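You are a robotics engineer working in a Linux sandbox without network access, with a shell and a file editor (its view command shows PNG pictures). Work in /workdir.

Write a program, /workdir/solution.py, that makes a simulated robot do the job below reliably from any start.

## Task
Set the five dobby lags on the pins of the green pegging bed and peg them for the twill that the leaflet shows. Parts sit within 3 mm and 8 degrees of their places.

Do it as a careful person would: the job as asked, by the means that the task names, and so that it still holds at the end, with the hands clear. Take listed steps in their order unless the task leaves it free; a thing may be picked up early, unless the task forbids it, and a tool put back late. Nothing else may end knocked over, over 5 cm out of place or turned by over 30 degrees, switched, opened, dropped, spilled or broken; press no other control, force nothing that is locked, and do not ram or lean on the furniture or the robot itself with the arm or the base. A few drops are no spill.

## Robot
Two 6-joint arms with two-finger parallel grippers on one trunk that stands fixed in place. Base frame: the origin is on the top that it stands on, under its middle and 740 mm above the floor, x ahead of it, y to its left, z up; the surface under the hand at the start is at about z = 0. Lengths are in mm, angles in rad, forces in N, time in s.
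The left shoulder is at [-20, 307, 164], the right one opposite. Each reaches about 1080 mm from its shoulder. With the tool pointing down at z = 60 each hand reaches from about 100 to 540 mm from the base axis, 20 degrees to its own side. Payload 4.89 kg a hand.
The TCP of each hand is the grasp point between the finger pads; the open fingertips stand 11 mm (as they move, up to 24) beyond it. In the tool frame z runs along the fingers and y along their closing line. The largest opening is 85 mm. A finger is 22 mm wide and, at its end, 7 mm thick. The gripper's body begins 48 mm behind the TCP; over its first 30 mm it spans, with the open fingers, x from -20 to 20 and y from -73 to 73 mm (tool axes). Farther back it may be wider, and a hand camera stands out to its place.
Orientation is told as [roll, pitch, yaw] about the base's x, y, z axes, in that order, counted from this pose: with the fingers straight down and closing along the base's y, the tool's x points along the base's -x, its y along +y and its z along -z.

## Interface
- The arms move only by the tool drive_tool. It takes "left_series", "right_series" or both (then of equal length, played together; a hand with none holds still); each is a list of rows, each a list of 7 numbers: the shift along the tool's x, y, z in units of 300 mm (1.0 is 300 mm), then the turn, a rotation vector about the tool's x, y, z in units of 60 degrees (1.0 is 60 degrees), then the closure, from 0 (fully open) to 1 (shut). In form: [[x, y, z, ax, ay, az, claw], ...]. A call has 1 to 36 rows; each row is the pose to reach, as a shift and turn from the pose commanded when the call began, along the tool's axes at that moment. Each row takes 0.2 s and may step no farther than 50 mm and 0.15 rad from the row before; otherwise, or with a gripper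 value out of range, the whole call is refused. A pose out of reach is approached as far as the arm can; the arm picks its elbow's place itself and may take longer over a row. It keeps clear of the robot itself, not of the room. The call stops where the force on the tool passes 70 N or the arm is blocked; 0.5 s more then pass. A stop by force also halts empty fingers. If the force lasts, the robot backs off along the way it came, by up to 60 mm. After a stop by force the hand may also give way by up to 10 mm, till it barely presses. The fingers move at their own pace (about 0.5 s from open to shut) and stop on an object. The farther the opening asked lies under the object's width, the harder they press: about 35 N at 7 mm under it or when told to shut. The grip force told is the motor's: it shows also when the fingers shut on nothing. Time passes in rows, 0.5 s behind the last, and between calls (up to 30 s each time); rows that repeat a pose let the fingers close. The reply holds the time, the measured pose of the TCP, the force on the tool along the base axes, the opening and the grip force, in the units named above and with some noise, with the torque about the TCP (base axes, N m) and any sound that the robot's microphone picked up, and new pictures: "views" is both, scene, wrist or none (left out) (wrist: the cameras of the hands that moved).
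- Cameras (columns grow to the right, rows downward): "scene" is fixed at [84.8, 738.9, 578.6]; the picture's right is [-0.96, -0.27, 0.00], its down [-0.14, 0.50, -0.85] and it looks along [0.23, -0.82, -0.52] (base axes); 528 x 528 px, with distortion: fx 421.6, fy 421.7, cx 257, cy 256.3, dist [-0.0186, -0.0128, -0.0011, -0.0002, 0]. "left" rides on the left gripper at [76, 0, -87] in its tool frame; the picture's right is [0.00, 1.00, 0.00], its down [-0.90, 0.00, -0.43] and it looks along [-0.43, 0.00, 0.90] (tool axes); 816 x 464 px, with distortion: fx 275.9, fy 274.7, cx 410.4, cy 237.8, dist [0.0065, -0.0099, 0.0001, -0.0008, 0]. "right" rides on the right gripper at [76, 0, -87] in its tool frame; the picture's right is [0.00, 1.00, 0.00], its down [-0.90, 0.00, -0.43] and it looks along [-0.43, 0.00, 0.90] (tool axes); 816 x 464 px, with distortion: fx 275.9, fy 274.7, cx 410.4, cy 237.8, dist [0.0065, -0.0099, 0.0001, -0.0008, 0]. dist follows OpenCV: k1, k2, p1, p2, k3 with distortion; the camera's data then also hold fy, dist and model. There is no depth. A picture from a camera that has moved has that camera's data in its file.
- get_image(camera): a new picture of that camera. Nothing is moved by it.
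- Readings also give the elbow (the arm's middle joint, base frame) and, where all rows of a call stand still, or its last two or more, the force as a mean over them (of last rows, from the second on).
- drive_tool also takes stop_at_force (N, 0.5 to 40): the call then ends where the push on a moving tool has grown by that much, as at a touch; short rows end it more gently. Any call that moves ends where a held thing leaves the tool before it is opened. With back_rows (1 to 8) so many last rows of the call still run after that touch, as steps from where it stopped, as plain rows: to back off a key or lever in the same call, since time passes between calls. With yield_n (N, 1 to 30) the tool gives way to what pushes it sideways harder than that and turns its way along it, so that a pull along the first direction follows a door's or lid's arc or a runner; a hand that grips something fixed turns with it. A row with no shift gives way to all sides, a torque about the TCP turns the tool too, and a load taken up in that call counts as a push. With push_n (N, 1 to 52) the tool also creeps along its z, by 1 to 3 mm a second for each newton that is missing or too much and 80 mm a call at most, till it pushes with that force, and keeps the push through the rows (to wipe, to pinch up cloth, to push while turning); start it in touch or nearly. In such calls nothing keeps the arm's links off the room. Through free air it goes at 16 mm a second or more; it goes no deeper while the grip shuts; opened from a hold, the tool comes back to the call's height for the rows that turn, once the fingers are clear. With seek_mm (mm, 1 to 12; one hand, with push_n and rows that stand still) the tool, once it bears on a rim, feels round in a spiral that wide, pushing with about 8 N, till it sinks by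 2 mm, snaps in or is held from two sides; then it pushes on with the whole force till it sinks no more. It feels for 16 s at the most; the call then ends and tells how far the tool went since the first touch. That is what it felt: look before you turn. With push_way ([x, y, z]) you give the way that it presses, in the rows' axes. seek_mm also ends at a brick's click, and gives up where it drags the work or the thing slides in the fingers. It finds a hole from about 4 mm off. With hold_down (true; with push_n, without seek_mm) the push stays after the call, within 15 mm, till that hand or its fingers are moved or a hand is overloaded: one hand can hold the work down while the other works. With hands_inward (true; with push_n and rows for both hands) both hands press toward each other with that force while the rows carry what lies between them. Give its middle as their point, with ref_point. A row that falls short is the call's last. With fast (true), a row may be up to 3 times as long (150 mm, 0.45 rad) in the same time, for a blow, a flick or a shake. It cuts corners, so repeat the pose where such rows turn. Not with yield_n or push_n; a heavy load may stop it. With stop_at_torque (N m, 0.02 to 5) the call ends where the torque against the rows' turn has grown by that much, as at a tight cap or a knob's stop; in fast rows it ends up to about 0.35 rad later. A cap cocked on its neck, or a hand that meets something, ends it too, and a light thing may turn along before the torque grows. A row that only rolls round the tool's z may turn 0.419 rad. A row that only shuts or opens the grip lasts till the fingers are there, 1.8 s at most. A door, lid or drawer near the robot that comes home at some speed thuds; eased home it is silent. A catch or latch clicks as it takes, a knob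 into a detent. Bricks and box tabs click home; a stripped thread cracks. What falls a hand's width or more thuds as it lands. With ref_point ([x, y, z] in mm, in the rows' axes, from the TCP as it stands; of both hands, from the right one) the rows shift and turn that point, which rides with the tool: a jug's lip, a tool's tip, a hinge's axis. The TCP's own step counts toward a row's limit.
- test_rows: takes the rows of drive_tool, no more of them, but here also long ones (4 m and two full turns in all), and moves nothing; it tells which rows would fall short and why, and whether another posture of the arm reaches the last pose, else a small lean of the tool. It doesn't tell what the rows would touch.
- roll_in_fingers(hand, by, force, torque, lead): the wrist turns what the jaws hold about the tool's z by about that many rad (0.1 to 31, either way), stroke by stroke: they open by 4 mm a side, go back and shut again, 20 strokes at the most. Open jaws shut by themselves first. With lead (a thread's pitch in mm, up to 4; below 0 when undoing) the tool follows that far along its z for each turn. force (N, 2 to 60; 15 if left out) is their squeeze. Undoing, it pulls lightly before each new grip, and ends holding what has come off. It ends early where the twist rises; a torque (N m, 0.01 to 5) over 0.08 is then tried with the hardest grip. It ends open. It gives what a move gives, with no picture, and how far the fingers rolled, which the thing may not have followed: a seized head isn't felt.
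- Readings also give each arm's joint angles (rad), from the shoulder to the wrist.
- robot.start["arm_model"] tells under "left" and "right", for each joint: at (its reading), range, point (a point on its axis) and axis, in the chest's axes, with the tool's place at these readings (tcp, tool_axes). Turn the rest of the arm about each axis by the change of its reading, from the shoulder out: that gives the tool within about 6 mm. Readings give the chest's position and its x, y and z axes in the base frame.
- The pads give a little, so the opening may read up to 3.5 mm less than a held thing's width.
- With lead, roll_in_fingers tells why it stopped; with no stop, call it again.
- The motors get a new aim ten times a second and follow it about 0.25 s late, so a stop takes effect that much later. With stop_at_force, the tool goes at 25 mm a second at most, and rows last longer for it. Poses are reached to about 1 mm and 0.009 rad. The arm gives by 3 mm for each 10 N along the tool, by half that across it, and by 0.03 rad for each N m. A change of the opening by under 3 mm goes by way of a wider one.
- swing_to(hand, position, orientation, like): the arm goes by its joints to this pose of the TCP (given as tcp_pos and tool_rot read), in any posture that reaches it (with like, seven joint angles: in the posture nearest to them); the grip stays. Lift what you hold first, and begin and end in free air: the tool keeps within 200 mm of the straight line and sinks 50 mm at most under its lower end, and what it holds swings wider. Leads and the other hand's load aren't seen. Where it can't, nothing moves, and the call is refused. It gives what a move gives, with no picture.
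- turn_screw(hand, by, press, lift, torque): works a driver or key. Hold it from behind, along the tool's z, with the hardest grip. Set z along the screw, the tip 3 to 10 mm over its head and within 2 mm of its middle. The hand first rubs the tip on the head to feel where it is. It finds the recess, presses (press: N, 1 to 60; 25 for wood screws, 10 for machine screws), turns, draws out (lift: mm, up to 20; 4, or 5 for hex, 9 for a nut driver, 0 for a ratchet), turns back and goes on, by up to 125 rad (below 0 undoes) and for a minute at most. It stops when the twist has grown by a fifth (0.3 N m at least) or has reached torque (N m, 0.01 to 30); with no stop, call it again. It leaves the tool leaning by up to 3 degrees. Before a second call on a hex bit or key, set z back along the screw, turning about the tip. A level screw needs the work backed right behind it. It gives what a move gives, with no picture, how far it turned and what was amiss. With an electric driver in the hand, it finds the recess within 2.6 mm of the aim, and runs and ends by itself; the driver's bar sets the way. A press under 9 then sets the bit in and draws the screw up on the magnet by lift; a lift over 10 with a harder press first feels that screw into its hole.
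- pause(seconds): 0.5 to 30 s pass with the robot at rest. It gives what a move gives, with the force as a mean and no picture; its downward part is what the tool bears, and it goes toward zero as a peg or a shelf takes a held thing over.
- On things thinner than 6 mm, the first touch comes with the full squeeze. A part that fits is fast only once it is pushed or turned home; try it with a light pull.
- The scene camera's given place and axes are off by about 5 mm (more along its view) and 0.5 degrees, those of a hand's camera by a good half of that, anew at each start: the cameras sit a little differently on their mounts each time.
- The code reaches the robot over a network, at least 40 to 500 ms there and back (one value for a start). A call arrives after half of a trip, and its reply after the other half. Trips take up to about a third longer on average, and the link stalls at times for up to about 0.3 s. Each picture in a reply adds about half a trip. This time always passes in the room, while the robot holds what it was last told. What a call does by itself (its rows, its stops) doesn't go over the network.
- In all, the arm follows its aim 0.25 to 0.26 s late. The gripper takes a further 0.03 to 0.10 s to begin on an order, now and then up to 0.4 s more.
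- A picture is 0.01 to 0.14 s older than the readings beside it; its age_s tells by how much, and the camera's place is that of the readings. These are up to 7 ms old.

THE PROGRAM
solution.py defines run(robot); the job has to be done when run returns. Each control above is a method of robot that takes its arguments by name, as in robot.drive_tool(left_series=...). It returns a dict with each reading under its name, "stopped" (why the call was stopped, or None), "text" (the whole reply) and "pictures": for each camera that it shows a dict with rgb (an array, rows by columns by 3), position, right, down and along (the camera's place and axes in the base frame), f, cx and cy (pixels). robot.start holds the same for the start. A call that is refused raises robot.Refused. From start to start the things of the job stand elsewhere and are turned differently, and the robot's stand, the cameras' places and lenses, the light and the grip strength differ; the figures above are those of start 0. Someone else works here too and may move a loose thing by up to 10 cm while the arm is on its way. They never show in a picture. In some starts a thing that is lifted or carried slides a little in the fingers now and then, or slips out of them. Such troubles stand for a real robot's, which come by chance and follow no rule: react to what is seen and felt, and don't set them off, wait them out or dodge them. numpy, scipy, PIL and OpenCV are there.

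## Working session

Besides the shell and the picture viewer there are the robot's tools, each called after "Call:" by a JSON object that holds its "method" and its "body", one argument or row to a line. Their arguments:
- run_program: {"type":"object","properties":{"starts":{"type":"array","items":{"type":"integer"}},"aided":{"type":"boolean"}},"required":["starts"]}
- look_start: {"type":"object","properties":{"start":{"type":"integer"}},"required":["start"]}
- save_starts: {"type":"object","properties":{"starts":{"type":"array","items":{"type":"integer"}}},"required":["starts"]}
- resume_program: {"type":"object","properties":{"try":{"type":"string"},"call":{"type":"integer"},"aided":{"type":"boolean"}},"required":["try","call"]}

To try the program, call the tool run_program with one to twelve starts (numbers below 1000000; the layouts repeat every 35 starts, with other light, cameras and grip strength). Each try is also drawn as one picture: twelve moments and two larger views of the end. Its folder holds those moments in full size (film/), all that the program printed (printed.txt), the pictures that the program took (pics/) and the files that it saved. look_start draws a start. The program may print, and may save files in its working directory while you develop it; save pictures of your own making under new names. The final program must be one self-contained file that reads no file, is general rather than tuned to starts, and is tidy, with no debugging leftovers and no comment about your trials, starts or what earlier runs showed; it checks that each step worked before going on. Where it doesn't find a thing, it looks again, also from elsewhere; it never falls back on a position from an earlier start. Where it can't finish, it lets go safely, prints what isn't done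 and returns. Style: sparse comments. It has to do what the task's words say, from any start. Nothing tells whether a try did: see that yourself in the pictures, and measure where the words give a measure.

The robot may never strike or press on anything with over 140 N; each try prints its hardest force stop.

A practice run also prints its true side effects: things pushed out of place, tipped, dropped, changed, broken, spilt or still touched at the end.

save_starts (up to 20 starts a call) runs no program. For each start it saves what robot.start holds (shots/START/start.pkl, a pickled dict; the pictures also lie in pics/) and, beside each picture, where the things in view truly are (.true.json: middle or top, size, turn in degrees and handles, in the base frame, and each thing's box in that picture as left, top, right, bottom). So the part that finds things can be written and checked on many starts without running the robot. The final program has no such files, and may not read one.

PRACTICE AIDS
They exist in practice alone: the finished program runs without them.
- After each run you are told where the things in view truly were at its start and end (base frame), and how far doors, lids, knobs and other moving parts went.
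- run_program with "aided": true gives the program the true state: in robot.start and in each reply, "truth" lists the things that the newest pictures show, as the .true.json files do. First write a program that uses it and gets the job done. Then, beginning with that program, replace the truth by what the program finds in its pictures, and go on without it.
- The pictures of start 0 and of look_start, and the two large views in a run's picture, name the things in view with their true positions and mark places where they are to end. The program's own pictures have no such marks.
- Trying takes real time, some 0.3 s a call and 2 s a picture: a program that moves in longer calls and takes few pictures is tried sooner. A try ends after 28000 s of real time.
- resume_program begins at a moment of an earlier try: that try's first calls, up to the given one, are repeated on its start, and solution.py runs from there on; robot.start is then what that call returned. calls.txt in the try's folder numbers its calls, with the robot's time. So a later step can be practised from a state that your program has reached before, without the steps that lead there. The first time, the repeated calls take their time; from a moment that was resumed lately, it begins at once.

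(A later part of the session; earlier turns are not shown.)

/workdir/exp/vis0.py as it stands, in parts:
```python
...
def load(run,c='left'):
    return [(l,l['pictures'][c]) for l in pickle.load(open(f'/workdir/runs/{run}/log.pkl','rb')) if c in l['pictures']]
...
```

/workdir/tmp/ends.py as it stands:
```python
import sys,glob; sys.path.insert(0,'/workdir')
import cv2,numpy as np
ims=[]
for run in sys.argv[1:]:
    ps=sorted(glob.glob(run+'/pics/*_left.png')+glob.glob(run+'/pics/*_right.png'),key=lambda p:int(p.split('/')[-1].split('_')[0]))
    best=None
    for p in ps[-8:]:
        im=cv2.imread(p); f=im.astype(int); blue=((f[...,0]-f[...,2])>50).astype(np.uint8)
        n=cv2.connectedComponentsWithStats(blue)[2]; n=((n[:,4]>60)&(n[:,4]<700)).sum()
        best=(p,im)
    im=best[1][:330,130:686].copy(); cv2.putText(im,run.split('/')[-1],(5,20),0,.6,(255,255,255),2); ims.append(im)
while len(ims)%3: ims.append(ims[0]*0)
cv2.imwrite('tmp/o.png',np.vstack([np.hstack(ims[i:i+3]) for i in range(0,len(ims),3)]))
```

Call:
{"method": "run_program", "body": {
  "starts": [350,351,352,353,354,355,356,357,358,359,360,361],
  "aided": false
}}

```text
start 350: the program ran to its end; ended at 779 s after 335 calls; force stops 0; side effects: none; picture: runs/026_start350/film.png
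truly, at the start (base frame, mm): pegging bed middle [340.0, -125.0, 16.0], turned -90.0 degrees; wooden lag middle [156.0, -38.0, 8.0], turned 88.0 degrees; wooden lag middle [313.0, 194.0, 17.0], turned -86.0 degrees; wooden lag middle [390.0, 177.0, 17.0], turned 88.0 degrees; wooden lag middle [185.0, 188.0, 14.0], turned 154.0 degrees; wooden lag middle [548.0, 273.0, 14.0], turned -169.0 degrees; blue dobby peg middle [163.0, -256.0, 16.0], turned -2.0 degrees; blue dobby peg middle [436.0, -523.0, 6.0], turned -179.0 degrees; blue dobby peg middle [208.0, -437.0, 16.0], turned 78.0 degrees; blue dobby peg middle [506.0, -351.0, 16.0], turned -53.0 degrees; red dobby peg middle [212.0, -370.0, 16.0], turned -112.0 degrees; blue dobby peg middle [167.0, -181.0, 16.0], turned -78.0 degrees; blue dobby peg middle [385.0, -307.0, 25.0], turned 82.0 degrees; blue dobby peg middle [462.0, -547.0, 16.0], turned 16.0 degrees; blue dobby peg middle [398.0, -512.0, 16.0], turned -32.0 degrees; red dobby peg middle [503.0, -458.0, 16.0], turned 157.0 degrees
truly, at the end (base frame, mm): pegging bed middle [340.0, -125.0, 16.0], turned -90.0 degrees; wooden lag middle [391.0, -126.0, 24.0], turned 90.0 degrees; wooden lag middle [431.0, -127.0, 24.0], turned -91.0 degrees; wooden lag middle [351.0, -126.0, 24.0], turned 90.0 degrees; wooden lag middle [271.0, -124.0, 24.0], turned -90.0 degrees; wooden lag middle [311.0, -125.0, 24.0], turned 90.0 degrees; blue dobby peg middle [431.0, -57.0, 35.0], turned 27.0 degrees; blue dobby peg middle [391.0, -140.0, 35.0], turned 137.0 degrees; blue dobby peg middle [351.0, -140.0, 35.0], turned -15.0 degrees; red dobby peg middle [311.0, -195.0, 35.0], turned -97.0 degrees; blue dobby peg middle [272.0, -82.0, 35.0], turned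 -79.0 degrees; blue dobby peg middle [390.0, -168.0, 35.0], turned 111.0 degrees; blue dobby peg middle [272.0, -54.0, 35.0], turned 15.0 degrees; blue dobby peg middle [430.0, -169.0, 35.0], turned 94.0 degrees; peg rack middle [365.0, -400.0, 12.0], turned -90.0 degrees
The lags are set and pegged.

start 351: the program ran to its end; ended at 758 s after 345 calls; force stops 0; side effects: none; picture: runs/026_start351/film.png
truly, at the start (base frame, mm): pegging bed middle [237.0, -134.0, 16.0], turned -180.0 degrees; wooden lag middle [180.0, 216.0, 13.0], turned 52.0 degrees; wooden lag middle [305.0, 228.0, 17.0], turned -101.0 degrees; wooden lag middle [347.0, 155.0, 17.0], turned -100.0 degrees; wooden lag middle [400.0, 145.0, 17.0], turned -100.0 degrees; wooden lag middle [481.0, 169.0, 17.0], turned -90.0 degrees; blue dobby peg middle [494.0, -195.0, 16.0], turned 103.0 degrees; blue dobby peg middle [234.0, -412.0, 16.0], turned 165.0 degrees; blue dobby peg middle [171.0, -381.0, 16.0], turned -139.0 degrees; red dobby peg middle [368.0, -509.0, 16.0], turned -82.0 degrees; blue dobby peg middle [363.0, -343.0, 15.0], turned 64.0 degrees; blue dobby peg middle [302.0, -485.0, 25.0], turned 42.0 degrees; blue dobby peg middle [272.0, -281.0, 16.0], turned -118.0 degrees; blue dobby peg middle [408.0, -288.0, 16.0], turned -57.0 degrees; red dobby peg middle [564.0, -363.0, 16.0], turned -174.0 degrees; blue dobby peg middle [451.0, -257.0, 16.0], turned 42.0 degrees
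truly, at the end (base frame, mm): pegging bed middle [237.0, -134.0, 16.0], turned -180.0 degrees; wooden lag middle [238.0, -225.0, 24.0], turned 0.0 degrees; wooden lag middle [236.0, -106.0, 24.0], turned -180.0 degrees; wooden lag middle [237.0, -145.0, 24.0], turned -180.0 degrees; wooden lag middle [237.0, -65.0, 24.0], turned -180.0 degrees; wooden lag middle [236.0, -185.0, 24.0], turned -180.0 degrees; blue dobby peg middle [279.0, -65.0, 35.0], turned 6.0 degrees; blue dobby peg middle [250.0, -106.0, 35.0], turned -179.0 degrees; blue dobby peg middle [222.0, -185.0, 35.0], turned -95.0 degrees; blue dobby peg middle [196.0, -225.0, 35.0], turned 117.0 degrees; blue dobby peg middle [307.0, -65.0, 35.0], turned -35.0 degrees; blue dobby peg middle [251.0, -145.0, 35.0], turned -11.0 degrees; blue dobby peg middle [278.0, -106.0, 35.0], turned 73.0 degrees; blue dobby peg middle [194.0, -185.0, 35.0], turned 46.0 degrees; peg rack middle [365.0, -401.0, 12.0], turned -90.0 degrees
The lags are set and pegged.

start 352: the program ran to its end; ended at 701 s after 319 calls; force stops 0; side effects: none; picture: runs/026_start352/film.png
truly, at the start (base frame, mm): pegging bed middle [353.0, -74.0, 16.0], turned -176.0 degrees; wooden lag middle [287.0, 207.0, 17.0], turned -90.0 degrees; wooden lag middle [341.0, 207.0, 17.0], turned -90.0 degrees; wooden lag middle [395.0, 207.0, 17.0], turned -90.0 degrees; wooden lag middle [519.0, 237.0, 14.0], turned -130.0 degrees; blue dobby peg middle [160.0, -329.0, 16.0], turned -121.0 degrees; blue dobby peg middle [193.0, -490.0, 16.0], turned 98.0 degrees; blue dobby peg middle [390.0, -526.0, 16.0], turned -70.0 degrees; blue dobby peg middle [517.0, -77.0, 16.0], turned 61.0 degrees; red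 dobby peg middle [223.0, -528.0, 16.0], turned 117.0 degrees; blue dobby peg middle [193.0, -423.0, 6.0], turned -87.0 degrees; blue dobby peg middle [564.0, -377.0, 16.0], turned -5.0 degrees; blue dobby peg middle [436.0, -357.0, 25.0], turned -151.0 degrees; blue dobby peg middle [505.0, -327.0, 16.0], turned -104.0 degrees; red dobby peg middle [202.0, -310.0, 16.0], turned 48.0 degrees; blue dobby peg middle [169.0, -275.0, 16.0], turned -60.0 degrees
truly, at the end (base frame, mm): pegging bed middle [353.0, -74.0, 16.0], turned -176.0 degrees; wooden lag middle [351.0, -46.0, 24.0], turned -176.0 degrees; wooden lag middle [360.0, -165.0, 24.0], turned -176.0 degrees; wooden lag middle [348.0, -5.0, 24.0], turned -176.0 degrees; wooden lag middle [354.0, -86.0, 24.0], turned -176.0 degrees; wooden lag middle [356.0, -125.0, 24.0], turned -176.0 degrees; blue dobby peg middle [368.0, -84.0, 35.0], turned -132.0 degrees; blue dobby peg middle [343.0, -125.0, 35.0], turned 162.0 degrees; blue dobby peg middle [314.0, -128.0, 35.0], turned -7.0 degrees; blue dobby peg middle [390.0, -1.0, 35.0], turned 81.0 degrees; red dobby peg middle [286.0, -130.0, 35.0], turned -149.0 degrees; blue dobby peg middle [340.0, -87.0, 35.0], turned 50.0 degrees; blue dobby peg middle [392.0, -43.0, 35.0], turned 20.0 degrees; blue dobby peg middle [318.0, -168.0, 35.0], turned -116.0 degrees; blue dobby peg middle [429.0, -160.0, 35.0], turned -70.0 degrees; red dobby peg middle [281.0, -50.0, 35.0], turned 67.0 degrees
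The lags are set and pegged.

start 353: the program ran to its end; ended at 633 s after 323 calls; force stops 0; side effects: none; picture: runs/026_start353/film.png
truly, at the start (base frame, mm): pegging bed middle [253.0, -84.0, 16.0], turned -1.0 degrees; wooden lag middle [163.0, 172.0, 8.0], turned -97.0 degrees; wooden lag middle [265.0, 208.0, 17.0], turned -93.0 degrees; wooden lag middle [370.0, 203.0, 17.0], turned -93.0 degrees; wooden lag middle [424.0, 200.0, 17.0], turned -93.0 degrees; wooden lag middle [480.0, 253.0, 17.0], turned 84.0 degrees; blue dobby peg middle [323.0, -435.0, 25.0], turned 174.0 degrees; blue dobby peg middle [387.0, -268.0, 16.0], turned 125.0 degrees; blue dobby peg middle [358.0, -224.0, 16.0], turned -65.0 degrees; red dobby peg middle [309.0, -272.0, 16.0], turned -89.0 degrees; blue dobby peg middle [223.0, -436.0, 16.0], turned 0.0 degrees; blue dobby peg middle [505.0, -163.0, 16.0], turned -118.0 degrees; blue dobby peg middle [485.0, -214.0, 16.0], turned 83.0 degrees; blue dobby peg middle [438.0, -377.0, 15.0], turned -89.0 degrees; red dobby peg middle [492.0, -56.0, 16.0], turned -104.0 degrees; blue dobby peg middle [410.0, -226.0, 16.0], turned 177.0 degrees
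truly, at the end (base frame, mm): pegging bed middle [253.0, -84.0, 16.0], turned -1.0 degrees; wooden lag middle [252.0, -113.0, 24.0], turned 179.0 degrees; wooden lag middle [254.0, -74.0, 24.0], turned 179.0 degrees; wooden lag middle [254.0, 7.0, 24.0], turned 179.0 degrees; wooden lag middle [252.0, -153.0, 24.0], turned 179.0 degrees; wooden lag middle [254.0, -34.0, 24.0], turned -1.0 degrees; blue dobby peg middle [211.0, -113.0, 35.0], turned 170.0 degrees; blue dobby peg middle [238.0, -113.0, 35.0], turned -36.0 degrees; blue dobby peg middle [185.0, 7.0, 35.0], turned 105.0 degrees; red dobby peg middle [322.0, -114.0, 35.0], turned -60.0 degrees; blue dobby peg middle [267.0, -34.0, 35.0], turned -1.0 degrees; blue dobby peg middle [296.0, -34.0, 35.0], turned -88.0 degrees; blue dobby peg middle [296.0, 6.0, 35.0], turned 112.0 degrees; blue dobby peg middle [240.0, -74.0, 35.0], turned 104.0 degrees; red dobby peg middle [323.0, -35.0, 35.0], turned -91.0 degrees; blue dobby peg middle [268.0, -74.0, 35.0], turned -154.0 degrees
The lags are set and pegged.

start 354: the program ran to its end; ended at 710 s after 302 calls; force stops 0; side effects: none; picture: runs/026_start354/film.png
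truly, at the start (base frame, mm): pegging bed middle [207.0, -124.0, 16.0], turned 10.0 degrees; wooden lag middle [175.0, 232.0, 14.0], turned 140.0 degrees; wooden lag middle [306.0, 203.0, 17.0], turned -83.0 degrees; wooden lag middle [359.0, 209.0, 17.0], turned -83.0 degrees; wooden lag middle [445.0, -9.0, 13.0], turned 88.0 degrees; wooden lag middle [504.0, 265.0, 15.0], turned 79.0 degrees; blue dobby peg middle [383.0, -264.0, 16.0], turned -109.0 degrees; blue dobby peg middle [480.0, -261.0, 16.0], turned -7.0 degrees; blue dobby peg middle [520.0, -448.0, 16.0], turned 145.0 degrees; blue dobby peg middle [237.0, -521.0, 16.0], turned 149.0 degrees; red dobby peg middle [480.0, -363.0, 25.0], turned -112.0 degrees; blue dobby peg middle [552.0, -364.0, 16.0], turned 68.0 degrees; blue dobby peg middle [303.0, -359.0, 25.0], turned 14.0 degrees; blue dobby peg middle [520.0, -506.0, 16.0], turned 138.0 degrees; blue dobby peg middle [490.0, -224.0, 16.0], turned 60.0 degrees; red dobby peg middle [326.0, -494.0, 25.0], turned -121.0 degrees
truly, at the end (base frame, mm): pegging bed middle [207.0, -124.0, 16.0], turned 10.0 degrees; wooden lag middle [218.0, -191.0, 24.0], turned 10.0 degrees; wooden lag middle [204.0, -112.0, 24.0], turned -170.0 degrees; wooden lag middle [198.0, -73.0, 24.0], turned -170.0 degrees; wooden lag middle [191.0, -34.0, 24.0], turned 10.0 degrees; wooden lag middle [211.0, -152.0, 24.0], turned 10.0 degrees; blue dobby peg middle [218.0, -110.0, 35.0], turned -69.0 degrees; blue dobby peg middle [213.0, -71.0, 35.0], turned 41.0 degrees; blue dobby peg middle [190.0, -115.0, 35.0], turned -162.0 degrees; blue dobby peg middle [149.0, -203.0, 35.0], turned -171.0 degrees; red dobby peg middle [280.0, -139.0, 35.0], turned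 -71.0 degrees; blue dobby peg middle [122.0, -46.0, 35.0], turned 137.0 degrees; blue dobby peg middle [197.0, -154.0, 35.0], turned 69.0 degrees; blue dobby peg middle [170.0, -159.0, 35.0], turned 176.0 degrees; blue dobby peg middle [233.0, -27.0, 35.0], turned 100.0 degrees; red dobby peg middle [268.0, -61.0, 35.0], turned -36.0 degrees
The lags are set and pegged.

start 355: the program ran to its end; ended at 805 s after 339 calls; force stops 0; side effects: none; picture: runs/026_start355/film.png
truly, at the start (base frame, mm): pegging bed middle [168.0, -152.0, 16.0], turned -90.0 degrees; wooden lag middle [175.0, 197.0, 13.0], turned 38.0 degrees; wooden lag middle [181.0, 27.0, 8.0], turned 178.0 degrees; wooden lag middle [375.0, 198.0, 17.0], turned -91.0 degrees; wooden lag middle [319.0, 241.0, 17.0], turned -98.0 degrees; wooden lag middle [671.0, 230.0, 8.0], turned -76.0 degrees; blue dobby peg middle [372.0, -428.0, 15.0], turned -172.0 degrees; blue dobby peg middle [353.0, -541.0, 16.0], turned -113.0 degrees; blue dobby peg middle [324.0, -145.0, 16.0], turned 167.0 degrees; red dobby peg middle [424.0, -425.0, 15.0], turned -89.0 degrees; blue dobby peg middle [501.0, -345.0, 16.0], turned -31.0 degrees; blue dobby peg middle [554.0, -437.0, 16.0], turned -156.0 degrees; blue dobby peg middle [492.0, -542.0, 16.0], turned -158.0 degrees; blue dobby peg middle [290.0, -514.0, 16.0], turned 80.0 degrees; red dobby peg middle [486.0, -84.0, 16.0], turned -71.0 degrees; blue dobby peg middle [545.0, -389.0, 16.0], turned 12.0 degrees
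truly, at the end (base frame, mm): pegging bed middle [168.0, -152.0, 16.0], turned -90.0 degrees; wooden lag middle [99.0, -153.0, 24.0], turned 90.0 degrees; wooden lag middle [220.0, -153.0, 24.0], turned 90.0 degrees; wooden lag middle [259.0, -153.0, 24.0], turned -90.0 degrees; wooden lag middle [180.0, -152.0, 24.0], turned -90.0 degrees; wooden lag middle [140.0, -152.0, 24.0], turned -90.0 degrees; blue dobby peg middle [99.0, -111.0, 35.0], turned -32.0 degrees; blue dobby peg middle [180.0, -138.0, 35.0], turned -23.0 degrees; blue dobby peg middle [220.0, -194.0, 35.0], turned 168.0 degrees; blue dobby peg middle [180.0, -166.0, 35.0], turned -67.0 degrees; red dobby peg middle [140.0, -222.0, 35.0], turned 62.0 degrees; blue dobby peg middle [258.0, -83.0, 35.0], turned 14.0 degrees; blue dobby peg middle [140.0, -110.0, 35.0], turned -83.0 degrees; blue dobby peg middle [99.0, -83.0, 35.0], turned -70.0 degrees; blue dobby peg middle [140.0, -138.0, 35.0], turned 169.0 degrees; red dobby peg middle [220.0, -223.0, 35.0], turned -131.0 degrees
The lags are set and pegged.

start 356: the program ran to its end; ended at 879 s after 337 calls; force stops 0; side effects: none; picture: runs/026_start356/film.png
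truly, at the start (base frame, mm): pegging bed middle [326.0, -33.0, 16.0], turned -94.0 degrees; wooden lag middle [195.0, 306.0, 15.0], turned 76.0 degrees; wooden lag middle [289.0, 279.0, 17.0], turned -92.0 degrees; wooden lag middle [343.0, 277.0, 17.0], turned -92.0 degrees; wooden lag middle [397.0, 275.0, 17.0], turned -92.0 degrees; wooden lag middle [451.0, 273.0, 17.0], turned -92.0 degrees; blue dobby peg middle [246.0, -438.0, 16.0], turned 178.0 degrees; blue dobby peg middle [164.0, -291.0, 16.0], turned 4.0 degrees; blue dobby peg middle [225.0, -215.0, 16.0], turned 161.0 degrees; blue dobby peg middle [409.0, -449.0, 16.0], turned 175.0 degrees; red dobby peg middle [266.0, -418.0, 6.0], turned -3.0 degrees; blue dobby peg middle [216.0, -394.0, 16.0], turned -153.0 degrees; blue dobby peg middle [325.0, -427.0, 6.0], turned 19.0 degrees; blue dobby peg middle [494.0, -226.0, 16.0], turned 85.0 degrees; blue dobby peg middle [232.0, -184.0, 16.0], turned 91.0 degrees; red dobby peg middle [479.0, -142.0, 16.0], turned -179.0 degrees
truly, at the end (base frame, mm): pegging bed middle [352.0, -17.0, 16.0], turned -94.0 degrees; wooden lag middle [403.0, -22.0, 24.0], turned 86.0 degrees; wooden lag middle [364.0, -19.0, 24.0], turned -94.0 degrees; wooden lag middle [284.0, -13.0, 24.0], turned -94.0 degrees; wooden lag middle [443.0, -24.0, 24.0], turned -94.0 degrees; wooden lag middle [323.0, -16.0, 24.0], turned -94.0 degrees; blue dobby peg middle [287.0, 29.0, 35.0], turned -157.0 degrees; blue dobby peg middle [364.0, -5.0, 35.0], turned 30.0 degrees; blue dobby peg middle [402.0, -35.0, 35.0], turned 171.0 degrees; blue dobby peg middle [363.0, -33.0, 35.0], turned -115.0 degrees; red dobby peg middle [318.0, -86.0, 34.0], turned -167.0 degrees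; blue dobby peg middle [448.0, 46.0, 35.0], turned -111.0 degrees; blue dobby peg middle [327.0, 26.0, 34.0], turned -94.0 degrees; blue dobby peg middle [440.0, -66.0, 35.0], turned 111.0 degrees; blue dobby peg middle [400.0, -63.0, 35.0], turned 102.0 degrees; red dobby peg middle [398.0, -91.0, 35.0], turned -169.0 degrees
The lags are set and pegged.

start 357: the program ran to its end; ended at 853 s after 364 calls; force stops 0; side effects: none; picture: runs/026_start357/film.png
truly, at the start (base frame, mm): pegging bed middle [375.0, 154.0, 16.0], turned -91.0 degrees; wooden lag middle [181.0, 436.0, 8.0], turned -74.0 degrees; wooden lag middle [277.0, 442.0, 17.0], turned 89.0 degrees; wooden lag middle [343.0, 446.0, 17.0], turned -78.0 degrees; wooden lag middle [406.0, 464.0, 17.0], turned -66.0 degrees; wooden lag middle [648.0, 507.0, 8.0], turned 86.0 degrees; blue dobby peg middle [187.0, -204.0, 16.0], turned 143.0 degrees; blue dobby peg middle [405.0, -300.0, 16.0], turned -2.0 degrees; blue dobby peg middle [431.0, -21.0, 16.0], turned -47.0 degrees; blue dobby peg middle [213.0, 145.0, 16.0], turned 132.0 degrees; red dobby peg middle [280.0, -292.0, 16.0], turned -146.0 degrees; blue dobby peg middle [198.0, -112.0, 16.0], turned -68.0 degrees; blue dobby peg middle [186.0, 6.0, 16.0], turned 20.0 degrees; blue dobby peg middle [421.0, -270.0, 16.0], turned 165.0 degrees; blue dobby peg middle [205.0, -44.0, 16.0], turned -21.0 degrees; red dobby peg middle [545.0, -242.0, 16.0], turned 50.0 degrees
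truly, at the end (base frame, mm): pegging bed middle [375.0, 154.0, 16.0], turned -91.0 degrees; wooden lag middle [346.0, 155.0, 24.0], turned -91.0 degrees; wooden lag middle [386.0, 154.0, 24.0], turned 89.0 degrees; wooden lag middle [305.0, 156.0, 24.0], turned -91.0 degrees; wooden lag middle [466.0, 153.0, 24.0], turned -91.0 degrees; wooden lag middle [426.0, 153.0, 24.0], turned 89.0 degrees; blue dobby peg middle [467.0, 223.0, 35.0], turned 44.0 degrees; blue dobby peg middle [306.0, 226.0, 35.0], turned 57.0 degrees; blue dobby peg middle [465.0, 111.0, 35.0], turned -33.0 degrees; blue dobby peg middle [306.0, 198.0, 35.0], turned 147.0 degrees; red dobby peg middle [424.0, 83.0, 35.0], turned -103.0 degrees; blue dobby peg middle [387.0, 168.0, 35.0], turned -25.0 degrees; blue dobby peg middle [386.0, 139.0, 35.0], turned 49.0 degrees; blue dobby peg middle [346.0, 197.0, 35.0], turned -151.0 degrees; blue dobby peg middle [425.0, 112.0, 35.0], turned -11.0 degrees; red dobby peg middle [345.0, 86.0, 35.0], turned 93.0 degrees
The lags are set and pegged.

start 358: the program ran to its end; ended at 692 s after 326 calls; force stops 0; side effects: none; picture: runs/026_start358/film.png
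truly, at the start (base frame, mm): pegging bed middle [345.0, 124.0, 16.0], turned -87.0 degrees; wooden lag middle [308.0, 464.0, 17.0], turned 92.0 degrees; wooden lag middle [173.0, 405.0, 8.0], turned 90.0 degrees; wooden lag middle [374.0, 459.0, 17.0], turned -87.0 degrees; wooden lag middle [428.0, 462.0, 17.0], turned -87.0 degrees; wooden lag middle [511.0, 538.0, 16.0], turned -70.0 degrees; blue dobby peg middle [380.0, -243.0, 25.0], turned 7.0 degrees; blue dobby peg middle [458.0, -38.0, 16.0], turned 165.0 degrees; blue dobby peg middle [533.0, -162.0, 6.0], turned -91.0 degrees; blue dobby peg middle [497.0, 70.0, 16.0], turned -96.0 degrees; red dobby peg middle [446.0, -297.0, 16.0], turned 98.0 degrees; blue dobby peg middle [186.0, -32.0, 16.0], turned 19.0 degrees; blue dobby peg middle [353.0, -67.0, 25.0], turned 35.0 degrees; blue dobby peg middle [290.0, -56.0, 16.0], turned 128.0 degrees; blue dobby peg middle [191.0, 113.0, 16.0], turned 43.0 degrees; red dobby peg middle [416.0, -249.0, 16.0], turned 83.0 degrees
truly, at the end (base frame, mm): pegging bed middle [345.0, 124.0, 16.0], turned -87.0 degrees; wooden lag middle [276.0, 121.0, 24.0], turned 93.0 degrees; wooden lag middle [316.0, 123.0, 24.0], turned 93.0 degrees; wooden lag middle [356.0, 125.0, 24.0], turned -87.0 degrees; wooden lag middle [436.0, 129.0, 24.0], turned -87.0 degrees; wooden lag middle [396.0, 127.0, 24.0], turned -87.0 degrees; blue dobby peg middle [357.0, 111.0, 35.0], turned 37.0 degrees; blue dobby peg middle [315.0, 137.0, 35.0], turned -178.0 degrees; blue dobby peg middle [273.0, 190.0, 34.0], turned 17.0 degrees; blue dobby peg middle [396.0, 114.0, 35.0], turned -33.0 degrees; red dobby peg middle [400.0, 58.0, 35.0], turned 145.0 degrees; blue dobby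 peg middle [313.0, 165.0, 35.0], turned 22.0 degrees; blue dobby peg middle [438.0, 88.0, 35.0], turned 49.0 degrees; blue dobby peg middle [274.0, 162.0, 34.0], turned 148.0 degrees; blue dobby peg middle [355.0, 139.0, 35.0], turned 20.0 degrees; red dobby peg middle [319.0, 53.0, 35.0], turned 130.0 degrees
The lags are set and pegged.

start 359: the program ran to its end; ended at 791 s after 379 calls; force stops 0; side effects: none; picture: runs/026_start359/film.png
truly, at the start (base frame, mm): pegging bed middle [384.0, -43.0, 16.0], turned -175.0 degrees; wooden lag middle [192.0, 270.0, 14.0], turned 55.0 degrees; wooden lag middle [312.0, 291.0, 17.0], turned -94.0 degrees; wooden lag middle [365.0, 287.0, 17.0], turned -94.0 degrees; wooden lag middle [419.0, 282.0, 17.0], turned -94.0 degrees; wooden lag middle [473.0, 278.0, 17.0], turned -94.0 degrees; blue dobby peg middle [220.0, -217.0, 6.0], turned 90.0 degrees; blue dobby peg middle [297.0, -216.0, 25.0], turned -59.0 degrees; blue dobby peg middle [264.0, -187.0, 16.0], turned -81.0 degrees; blue dobby peg middle [281.0, -427.0, 16.0], turned -53.0 degrees; red dobby peg middle [210.0, -389.0, 16.0], turned -118.0 degrees; blue dobby peg middle [167.0, -287.0, 16.0], turned 155.0 degrees; blue dobby peg middle [196.0, -214.0, 16.0], turned 66.0 degrees; blue dobby peg middle [456.0, -197.0, 16.0], turned 51.0 degrees; blue dobby peg middle [556.0, -315.0, 16.0], turned 74.0 degrees; red dobby peg middle [304.0, -335.0, 15.0], turned -92.0 degrees
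truly, at the end (base frame, mm): pegging bed middle [384.0, -43.0, 16.0], turned -175.0 degrees; wooden lag middle [389.0, -93.0, 24.0], turned 5.0 degrees; wooden lag middle [382.0, -14.0, 24.0], turned -175.0 degrees; wooden lag middle [379.0, 27.0, 24.0], turned -175.0 degrees; wooden lag middle [386.0, -53.0, 24.0], turned -175.0 degrees; wooden lag middle [392.0, -133.0, 24.0], turned -175.0 degrees; blue dobby peg middle [375.0, -95.0, 34.0], turned -130.0 degrees; blue dobby peg middle [350.0, -136.0, 35.0], turned -55.0 degrees; blue dobby peg middle [347.0, -97.0, 34.0], turned -78.0 degrees; blue dobby peg middle [372.0, -55.0, 35.0], turned -32.0 degrees; red dobby peg middle [312.0, -20.0, 35.0], turned -159.0 degrees; blue dobby peg middle [396.0, -13.0, 35.0], turned -125.0 degrees; blue dobby peg middle [422.0, 30.0, 35.0], turned 115.0 degrees; blue dobby peg middle [462.0, -127.0, 35.0], turned 55.0 degrees; blue dobby peg middle [400.0, -52.0, 35.0], turned 110.0 degrees; red dobby peg middle [319.0, -99.0, 34.0], turned 157.0 degrees
The lags are set and pegged.

start 360: the program ran to its end; ended at 790 s after 392 calls; force stops 0; side effects: none; picture: runs/026_start360/film.png
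truly, at the start (base frame, mm): pegging bed middle [363.0, -22.0, 16.0], turned -155.0 degrees; wooden lag middle [219.0, 262.0, 13.0], turned -84.0 degrees; wooden lag middle [132.0, 207.0, 8.0], turned -82.0 degrees; wooden lag middle [361.0, 300.0, 17.0], turned -84.0 degrees; wooden lag middle [415.0, 306.0, 17.0], turned -84.0 degrees; wooden lag middle [469.0, 312.0, 17.0], turned -84.0 degrees; blue dobby peg middle [513.0, -288.0, 16.0], turned -22.0 degrees; blue dobby peg middle [501.0, -416.0, 16.0], turned -37.0 degrees; blue dobby peg middle [309.0, -348.0, 25.0], turned 34.0 degrees; blue dobby peg middle [526.0, -330.0, 16.0], turned -6.0 degrees; red dobby peg middle [170.0, -325.0, 16.0], turned -113.0 degrees; blue dobby peg middle [195.0, -288.0, 16.0], turned 102.0 degrees; blue dobby peg middle [361.0, -322.0, 25.0], turned 87.0 degrees; blue dobby peg middle [449.0, -435.0, 16.0], turned -151.0 degrees; red dobby peg middle [342.0, -415.0, 16.0], turned -147.0 degrees; blue dobby peg middle [481.0, -335.0, 25.0], turned 147.0 degrees
truly, at the end (base frame, mm): pegging bed middle [363.0, -22.0, 16.0], turned -155.0 degrees; wooden lag middle [368.0, -32.0, 24.0], turned -155.0 degrees; wooden lag middle [401.0, -104.0, 24.0], turned -155.0 degrees; wooden lag middle [350.0, 4.0, 24.0], turned -155.0 degrees; wooden lag middle [384.0, -68.0, 24.0], turned -155.0 degrees; wooden lag middle [334.0, 40.0, 24.0], turned -155.0 degrees; blue dobby peg middle [464.0, -75.0, 35.0], turned 0.0 degrees; blue dobby peg middle [397.0, 70.0, 35.0], turned 16.0 degrees; blue dobby peg middle [346.0, -86.0, 35.0], turned 74.0 degrees; blue dobby peg middle [363.0, 9.0, 35.0], turned 34.0 degrees; red dobby peg middle [287.0, -26.0, 35.0], turned -146.0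 degrees; blue dobby peg middle [372.0, 58.0, 35.0], turned 143.0 degrees; blue dobby peg middle [362.0, -122.0, 35.0], turned 127.0 degrees; blue dobby peg middle [381.0, -26.0, 35.0], turned 157.0 degrees; blue dobby peg middle [388.0, 22.0, 35.0], turned -96.0 degrees; red dobby peg middle [320.0, -98.0, 35.0], turned -107.0 degrees
The lags are set and pegged.

start 361: the program ran to its end; ended at 602 s after 299 calls; force stops 0; side effects: none; picture: runs/026_start361/film.png
truly, at the start (base frame, mm): pegging bed middle [339.0, -18.0, 16.0], turned -177.0 degrees; wooden lag middle [221.0, 257.0, 13.0], turned -90.0 degrees; wooden lag middle [86.0, 218.0, 8.0], turned 120.0 degrees; wooden lag middle [365.0, 280.0, 17.0], turned -90.0 degrees; wooden lag middle [419.0, 280.0, 17.0], turned -90.0 degrees; wooden lag middle [525.0, 381.0, 8.0], turned 106.0 degrees; blue dobby peg middle [511.0, -217.0, 16.0], turned -62.0 degrees; blue dobby peg middle [497.0, -354.0, 16.0], turned -103.0 degrees; blue dobby peg middle [523.0, -396.0, 16.0], turned 8.0 degrees; blue dobby peg middle [169.0, -137.0, 16.0], turned 81.0 degrees; red dobby peg middle [220.0, -158.0, 16.0], turned 115.0 degrees; blue dobby peg middle [230.0, -369.0, 16.0], turned 178.0 degrees; blue dobby peg middle [510.0, -85.0, 16.0], turned -152.0 degrees; blue dobby peg middle [167.0, -180.0, 16.0], turned 71.0 degrees; blue dobby peg middle [294.0, -388.0, 25.0], turned -76.0 degrees; red dobby peg middle [226.0, -195.0, 16.0], turned -11.0 degrees
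truly, at the end (base frame, mm): pegging bed middle [339.0, -18.0, 16.0], turned -177.0 degrees; wooden lag middle [343.0, -108.0, 24.0], turned -177.0 degrees; wooden lag middle [337.0, 11.0, 24.0], turned 3.0 degrees; wooden lag middle [336.0, 52.0, 24.0], turned -177.0 degrees; wooden lag middle [340.0, -28.0, 24.0], turned -177.0 degrees; wooden lag middle [341.0, -68.0, 24.0], turned 3.0 degrees; blue dobby peg middle [354.0, -28.0, 35.0], turned -29.0 degrees; blue dobby peg middle [299.0, -70.0, 35.0], turned -102.0 degrees; blue dobby peg middle [327.0, -29.0, 35.0], turned 43.0 degrees; blue dobby peg middle [302.0, -110.0, 35.0], turned 70.0 degrees; red dobby peg middle [272.0, -72.0, 35.0], turned 118.0 degrees; blue dobby peg middle [406.0, 55.0, 35.0], turned -150.0 degrees; blue dobby peg middle [351.0, 12.0, 35.0], turned -164.0 degrees; blue dobby peg middle [327.0, -69.0, 35.0], turned 63.0 degrees; blue dobby peg middle [379.0, 14.0, 35.0], turned -44.0 degrees; red dobby peg middle [267.0, 8.0, 35.0], turned 7.0 degrees
The lags are set and pegged.
```

```bash
cd /workdir; ls runs/026_start350 runs/026_start350/film; cat runs/026_start350/printed.txt; tail -3 runs/026_start350/calls.txt | cut -c1-300; grep -c "left the tool\|leaves the tool\|slipped" runs/026*/calls.txt; python3 tmp/ends.py runs/026*
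```

```text
runs/026_start350:
calls.txt
film
film.png
pics
printed.txt
solution.py

runs/026_start350/film:
00_0s.png
01_27s.png
02_67s.png
03_93s.png
04_145s.png
05_180s.png
06_252s.png
07_314s.png
08_435s.png
09_543s.png
10_707s.png
11_779s.png
The lags are set and pegged.
333 771.6 s drive_tool
334 775.8 s drive_tool
335 778.5 s drive_tool
runs/026_start350/calls.txt:0
runs/026_start351/calls.txt:0
runs/026_start352/calls.txt:0
runs/026_start353/calls.txt:0
runs/026_start354/calls.txt:0
runs/026_start355/calls.txt:0
runs/026_start356/calls.txt:0
runs/026_start357/calls.txt:0
runs/026_start358/calls.txt:0
runs/026_start359/calls.txt:0
runs/026_start360/calls.txt:0
runs/026_start361/calls.txt:0
```

View /workdir/tmp/o.png

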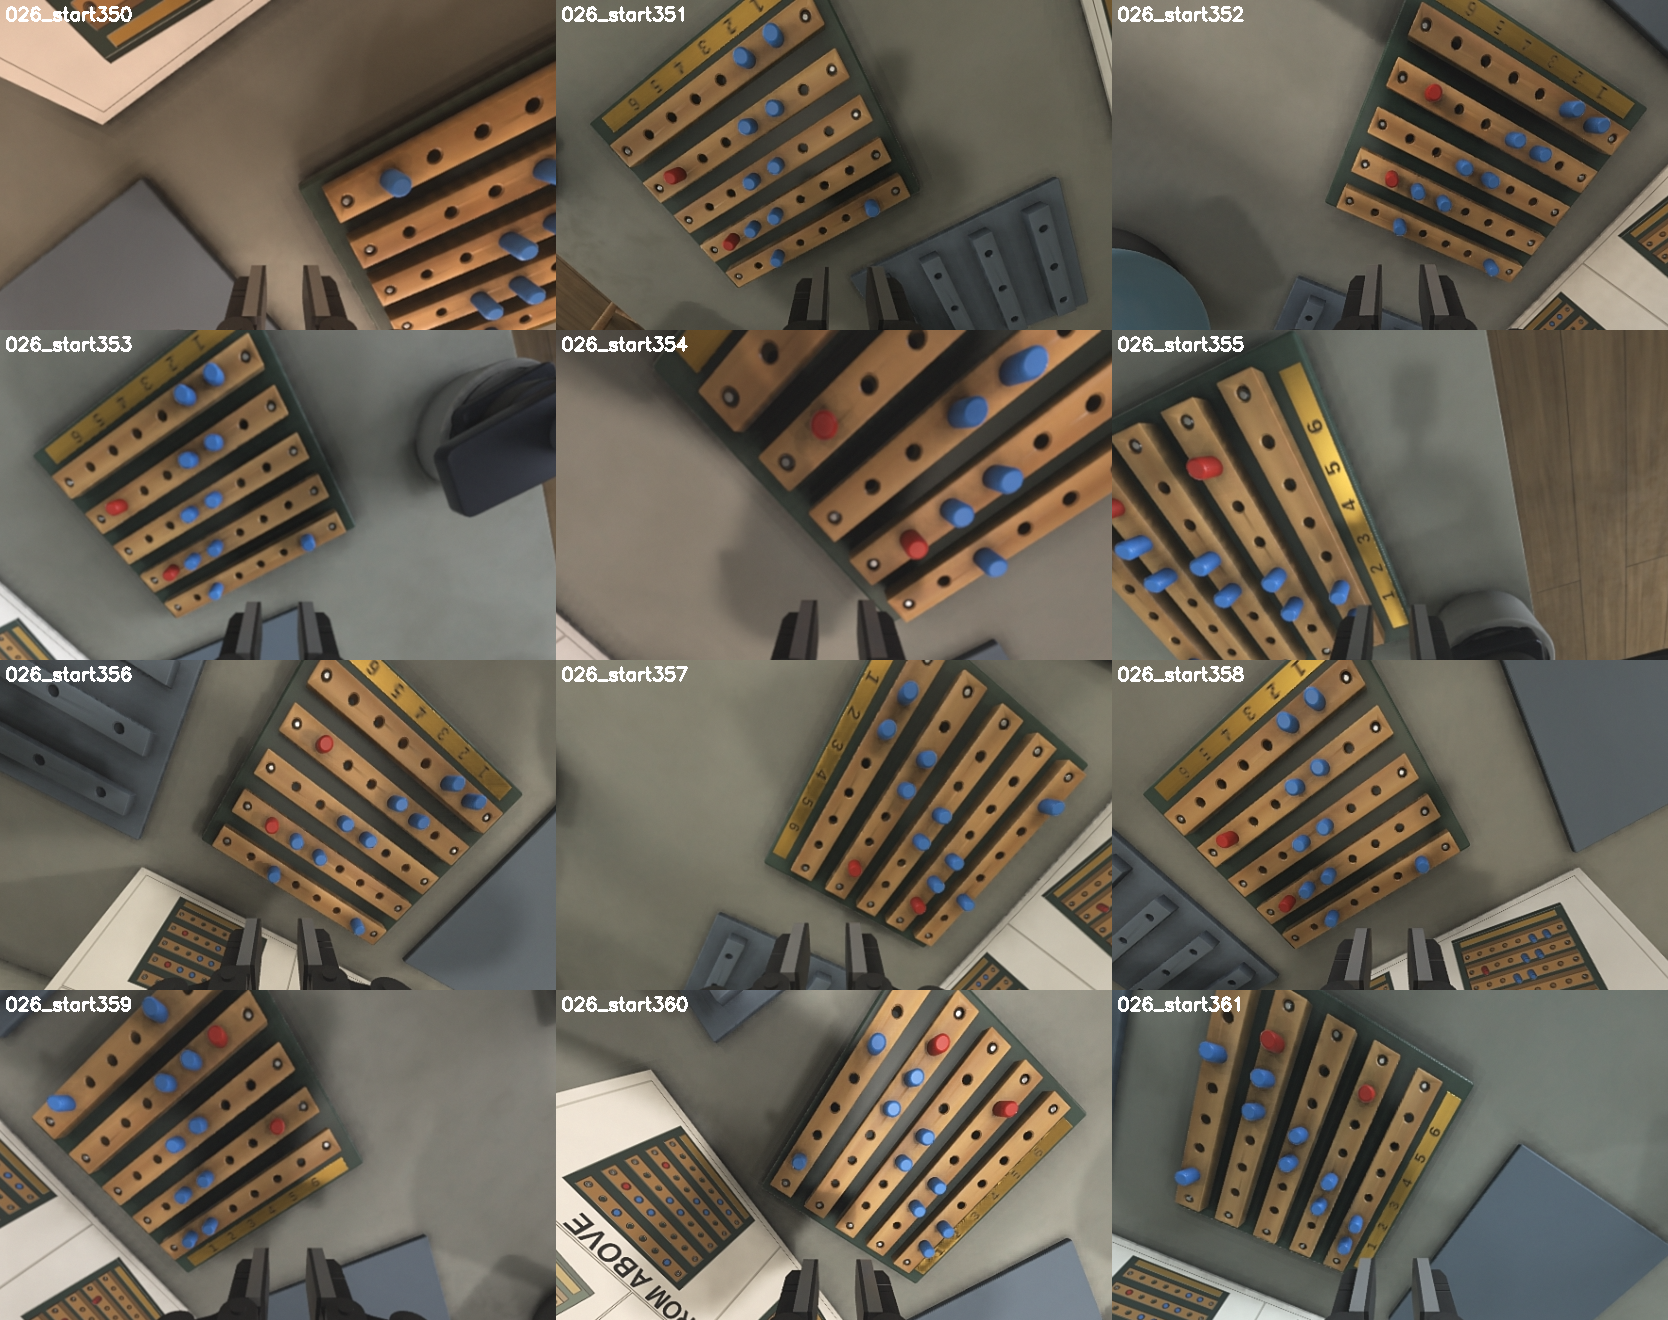

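```bash
cd /workdir && cat runs/026*/calls.txt | cut -d' ' -f4- | sort | uniq -c | sort -rn | head -20; ls runs/026_start350/pics | tail -12; cat $(ls runs/026_start350/pics/*.json | tail -1); cat runs/025*/calls.txt | cut -d' ' -f4- | sort | uniq -c | sort -rn | head
```

```text
   4060 drive_tool
376_right.json
376_right.png
377_right.json
377_right.png
378_right.json
378_right.png
379_right.json
379_right.png
380_right.json
380_right.png
381_right.json
381_right.png
{"position": [498.7, -20.5, 198.2], "right": [-0.5001, -0.8659, 0.0011], "down": [-0.7813, 0.4518, 0.4306], "along": [-0.3734, 0.2145, -0.9026], "f": 275.9, "cx": 410.4, "cy": 237.8, "fy": 274.7, "dist": [0.0065, -0.0099, 0.0001, -0.0008, 0], "model": "radial", "age_s": 0.08}   4102 drive_tool
```

```bash
cd /workdir && cat > tmp/wide.py <<'E'
import sys,glob,json
import cv2,numpy as np
ims=[]
for run in sys.argv[1:]:
    ps=sorted(glob.glob(run+'/pics/*_left.png')+glob.glob(run+'/pics/*_right.png'),key=lambda p:int(p.split('/')[-1].split('_')[0]))
    high=[p for p in ps if json.load(open(p[:-3]+'json'))['position'][2]>265][-2:]
    print(run,high,ps[-1])
    for p in high:
        im=cv2.imread(p)[:330,130:686].copy(); cv2.putText(im,run.split('/')[-1]+' '+p.split('/')[-1],(5,20),0,.6,(255,255,255),2); ims.append(im)
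while len(ims)%2: ims.append(ims[0]*0)
cv2.imwrite('tmp/o.png',np.vstack([np.hstack(ims[i:i+2]) for i in range(0,len(ims),2)]))
E
python3 tmp/wide.py runs/026_start35{0,4,5}
```

```text
runs/026_start350 ['runs/026_start350/pics/376_right.png', 'runs/026_start350/pics/377_right.png'] runs/026_start350/pics/381_right.png
runs/026_start354 ['runs/026_start354/pics/341_right.png', 'runs/026_start354/pics/342_right.png'] runs/026_start354/pics/346_right.png
runs/026_start355 ['runs/026_start355/pics/380_left.png', 'runs/026_start355/pics/381_left.png'] runs/026_start355/pics/384_left.png
```

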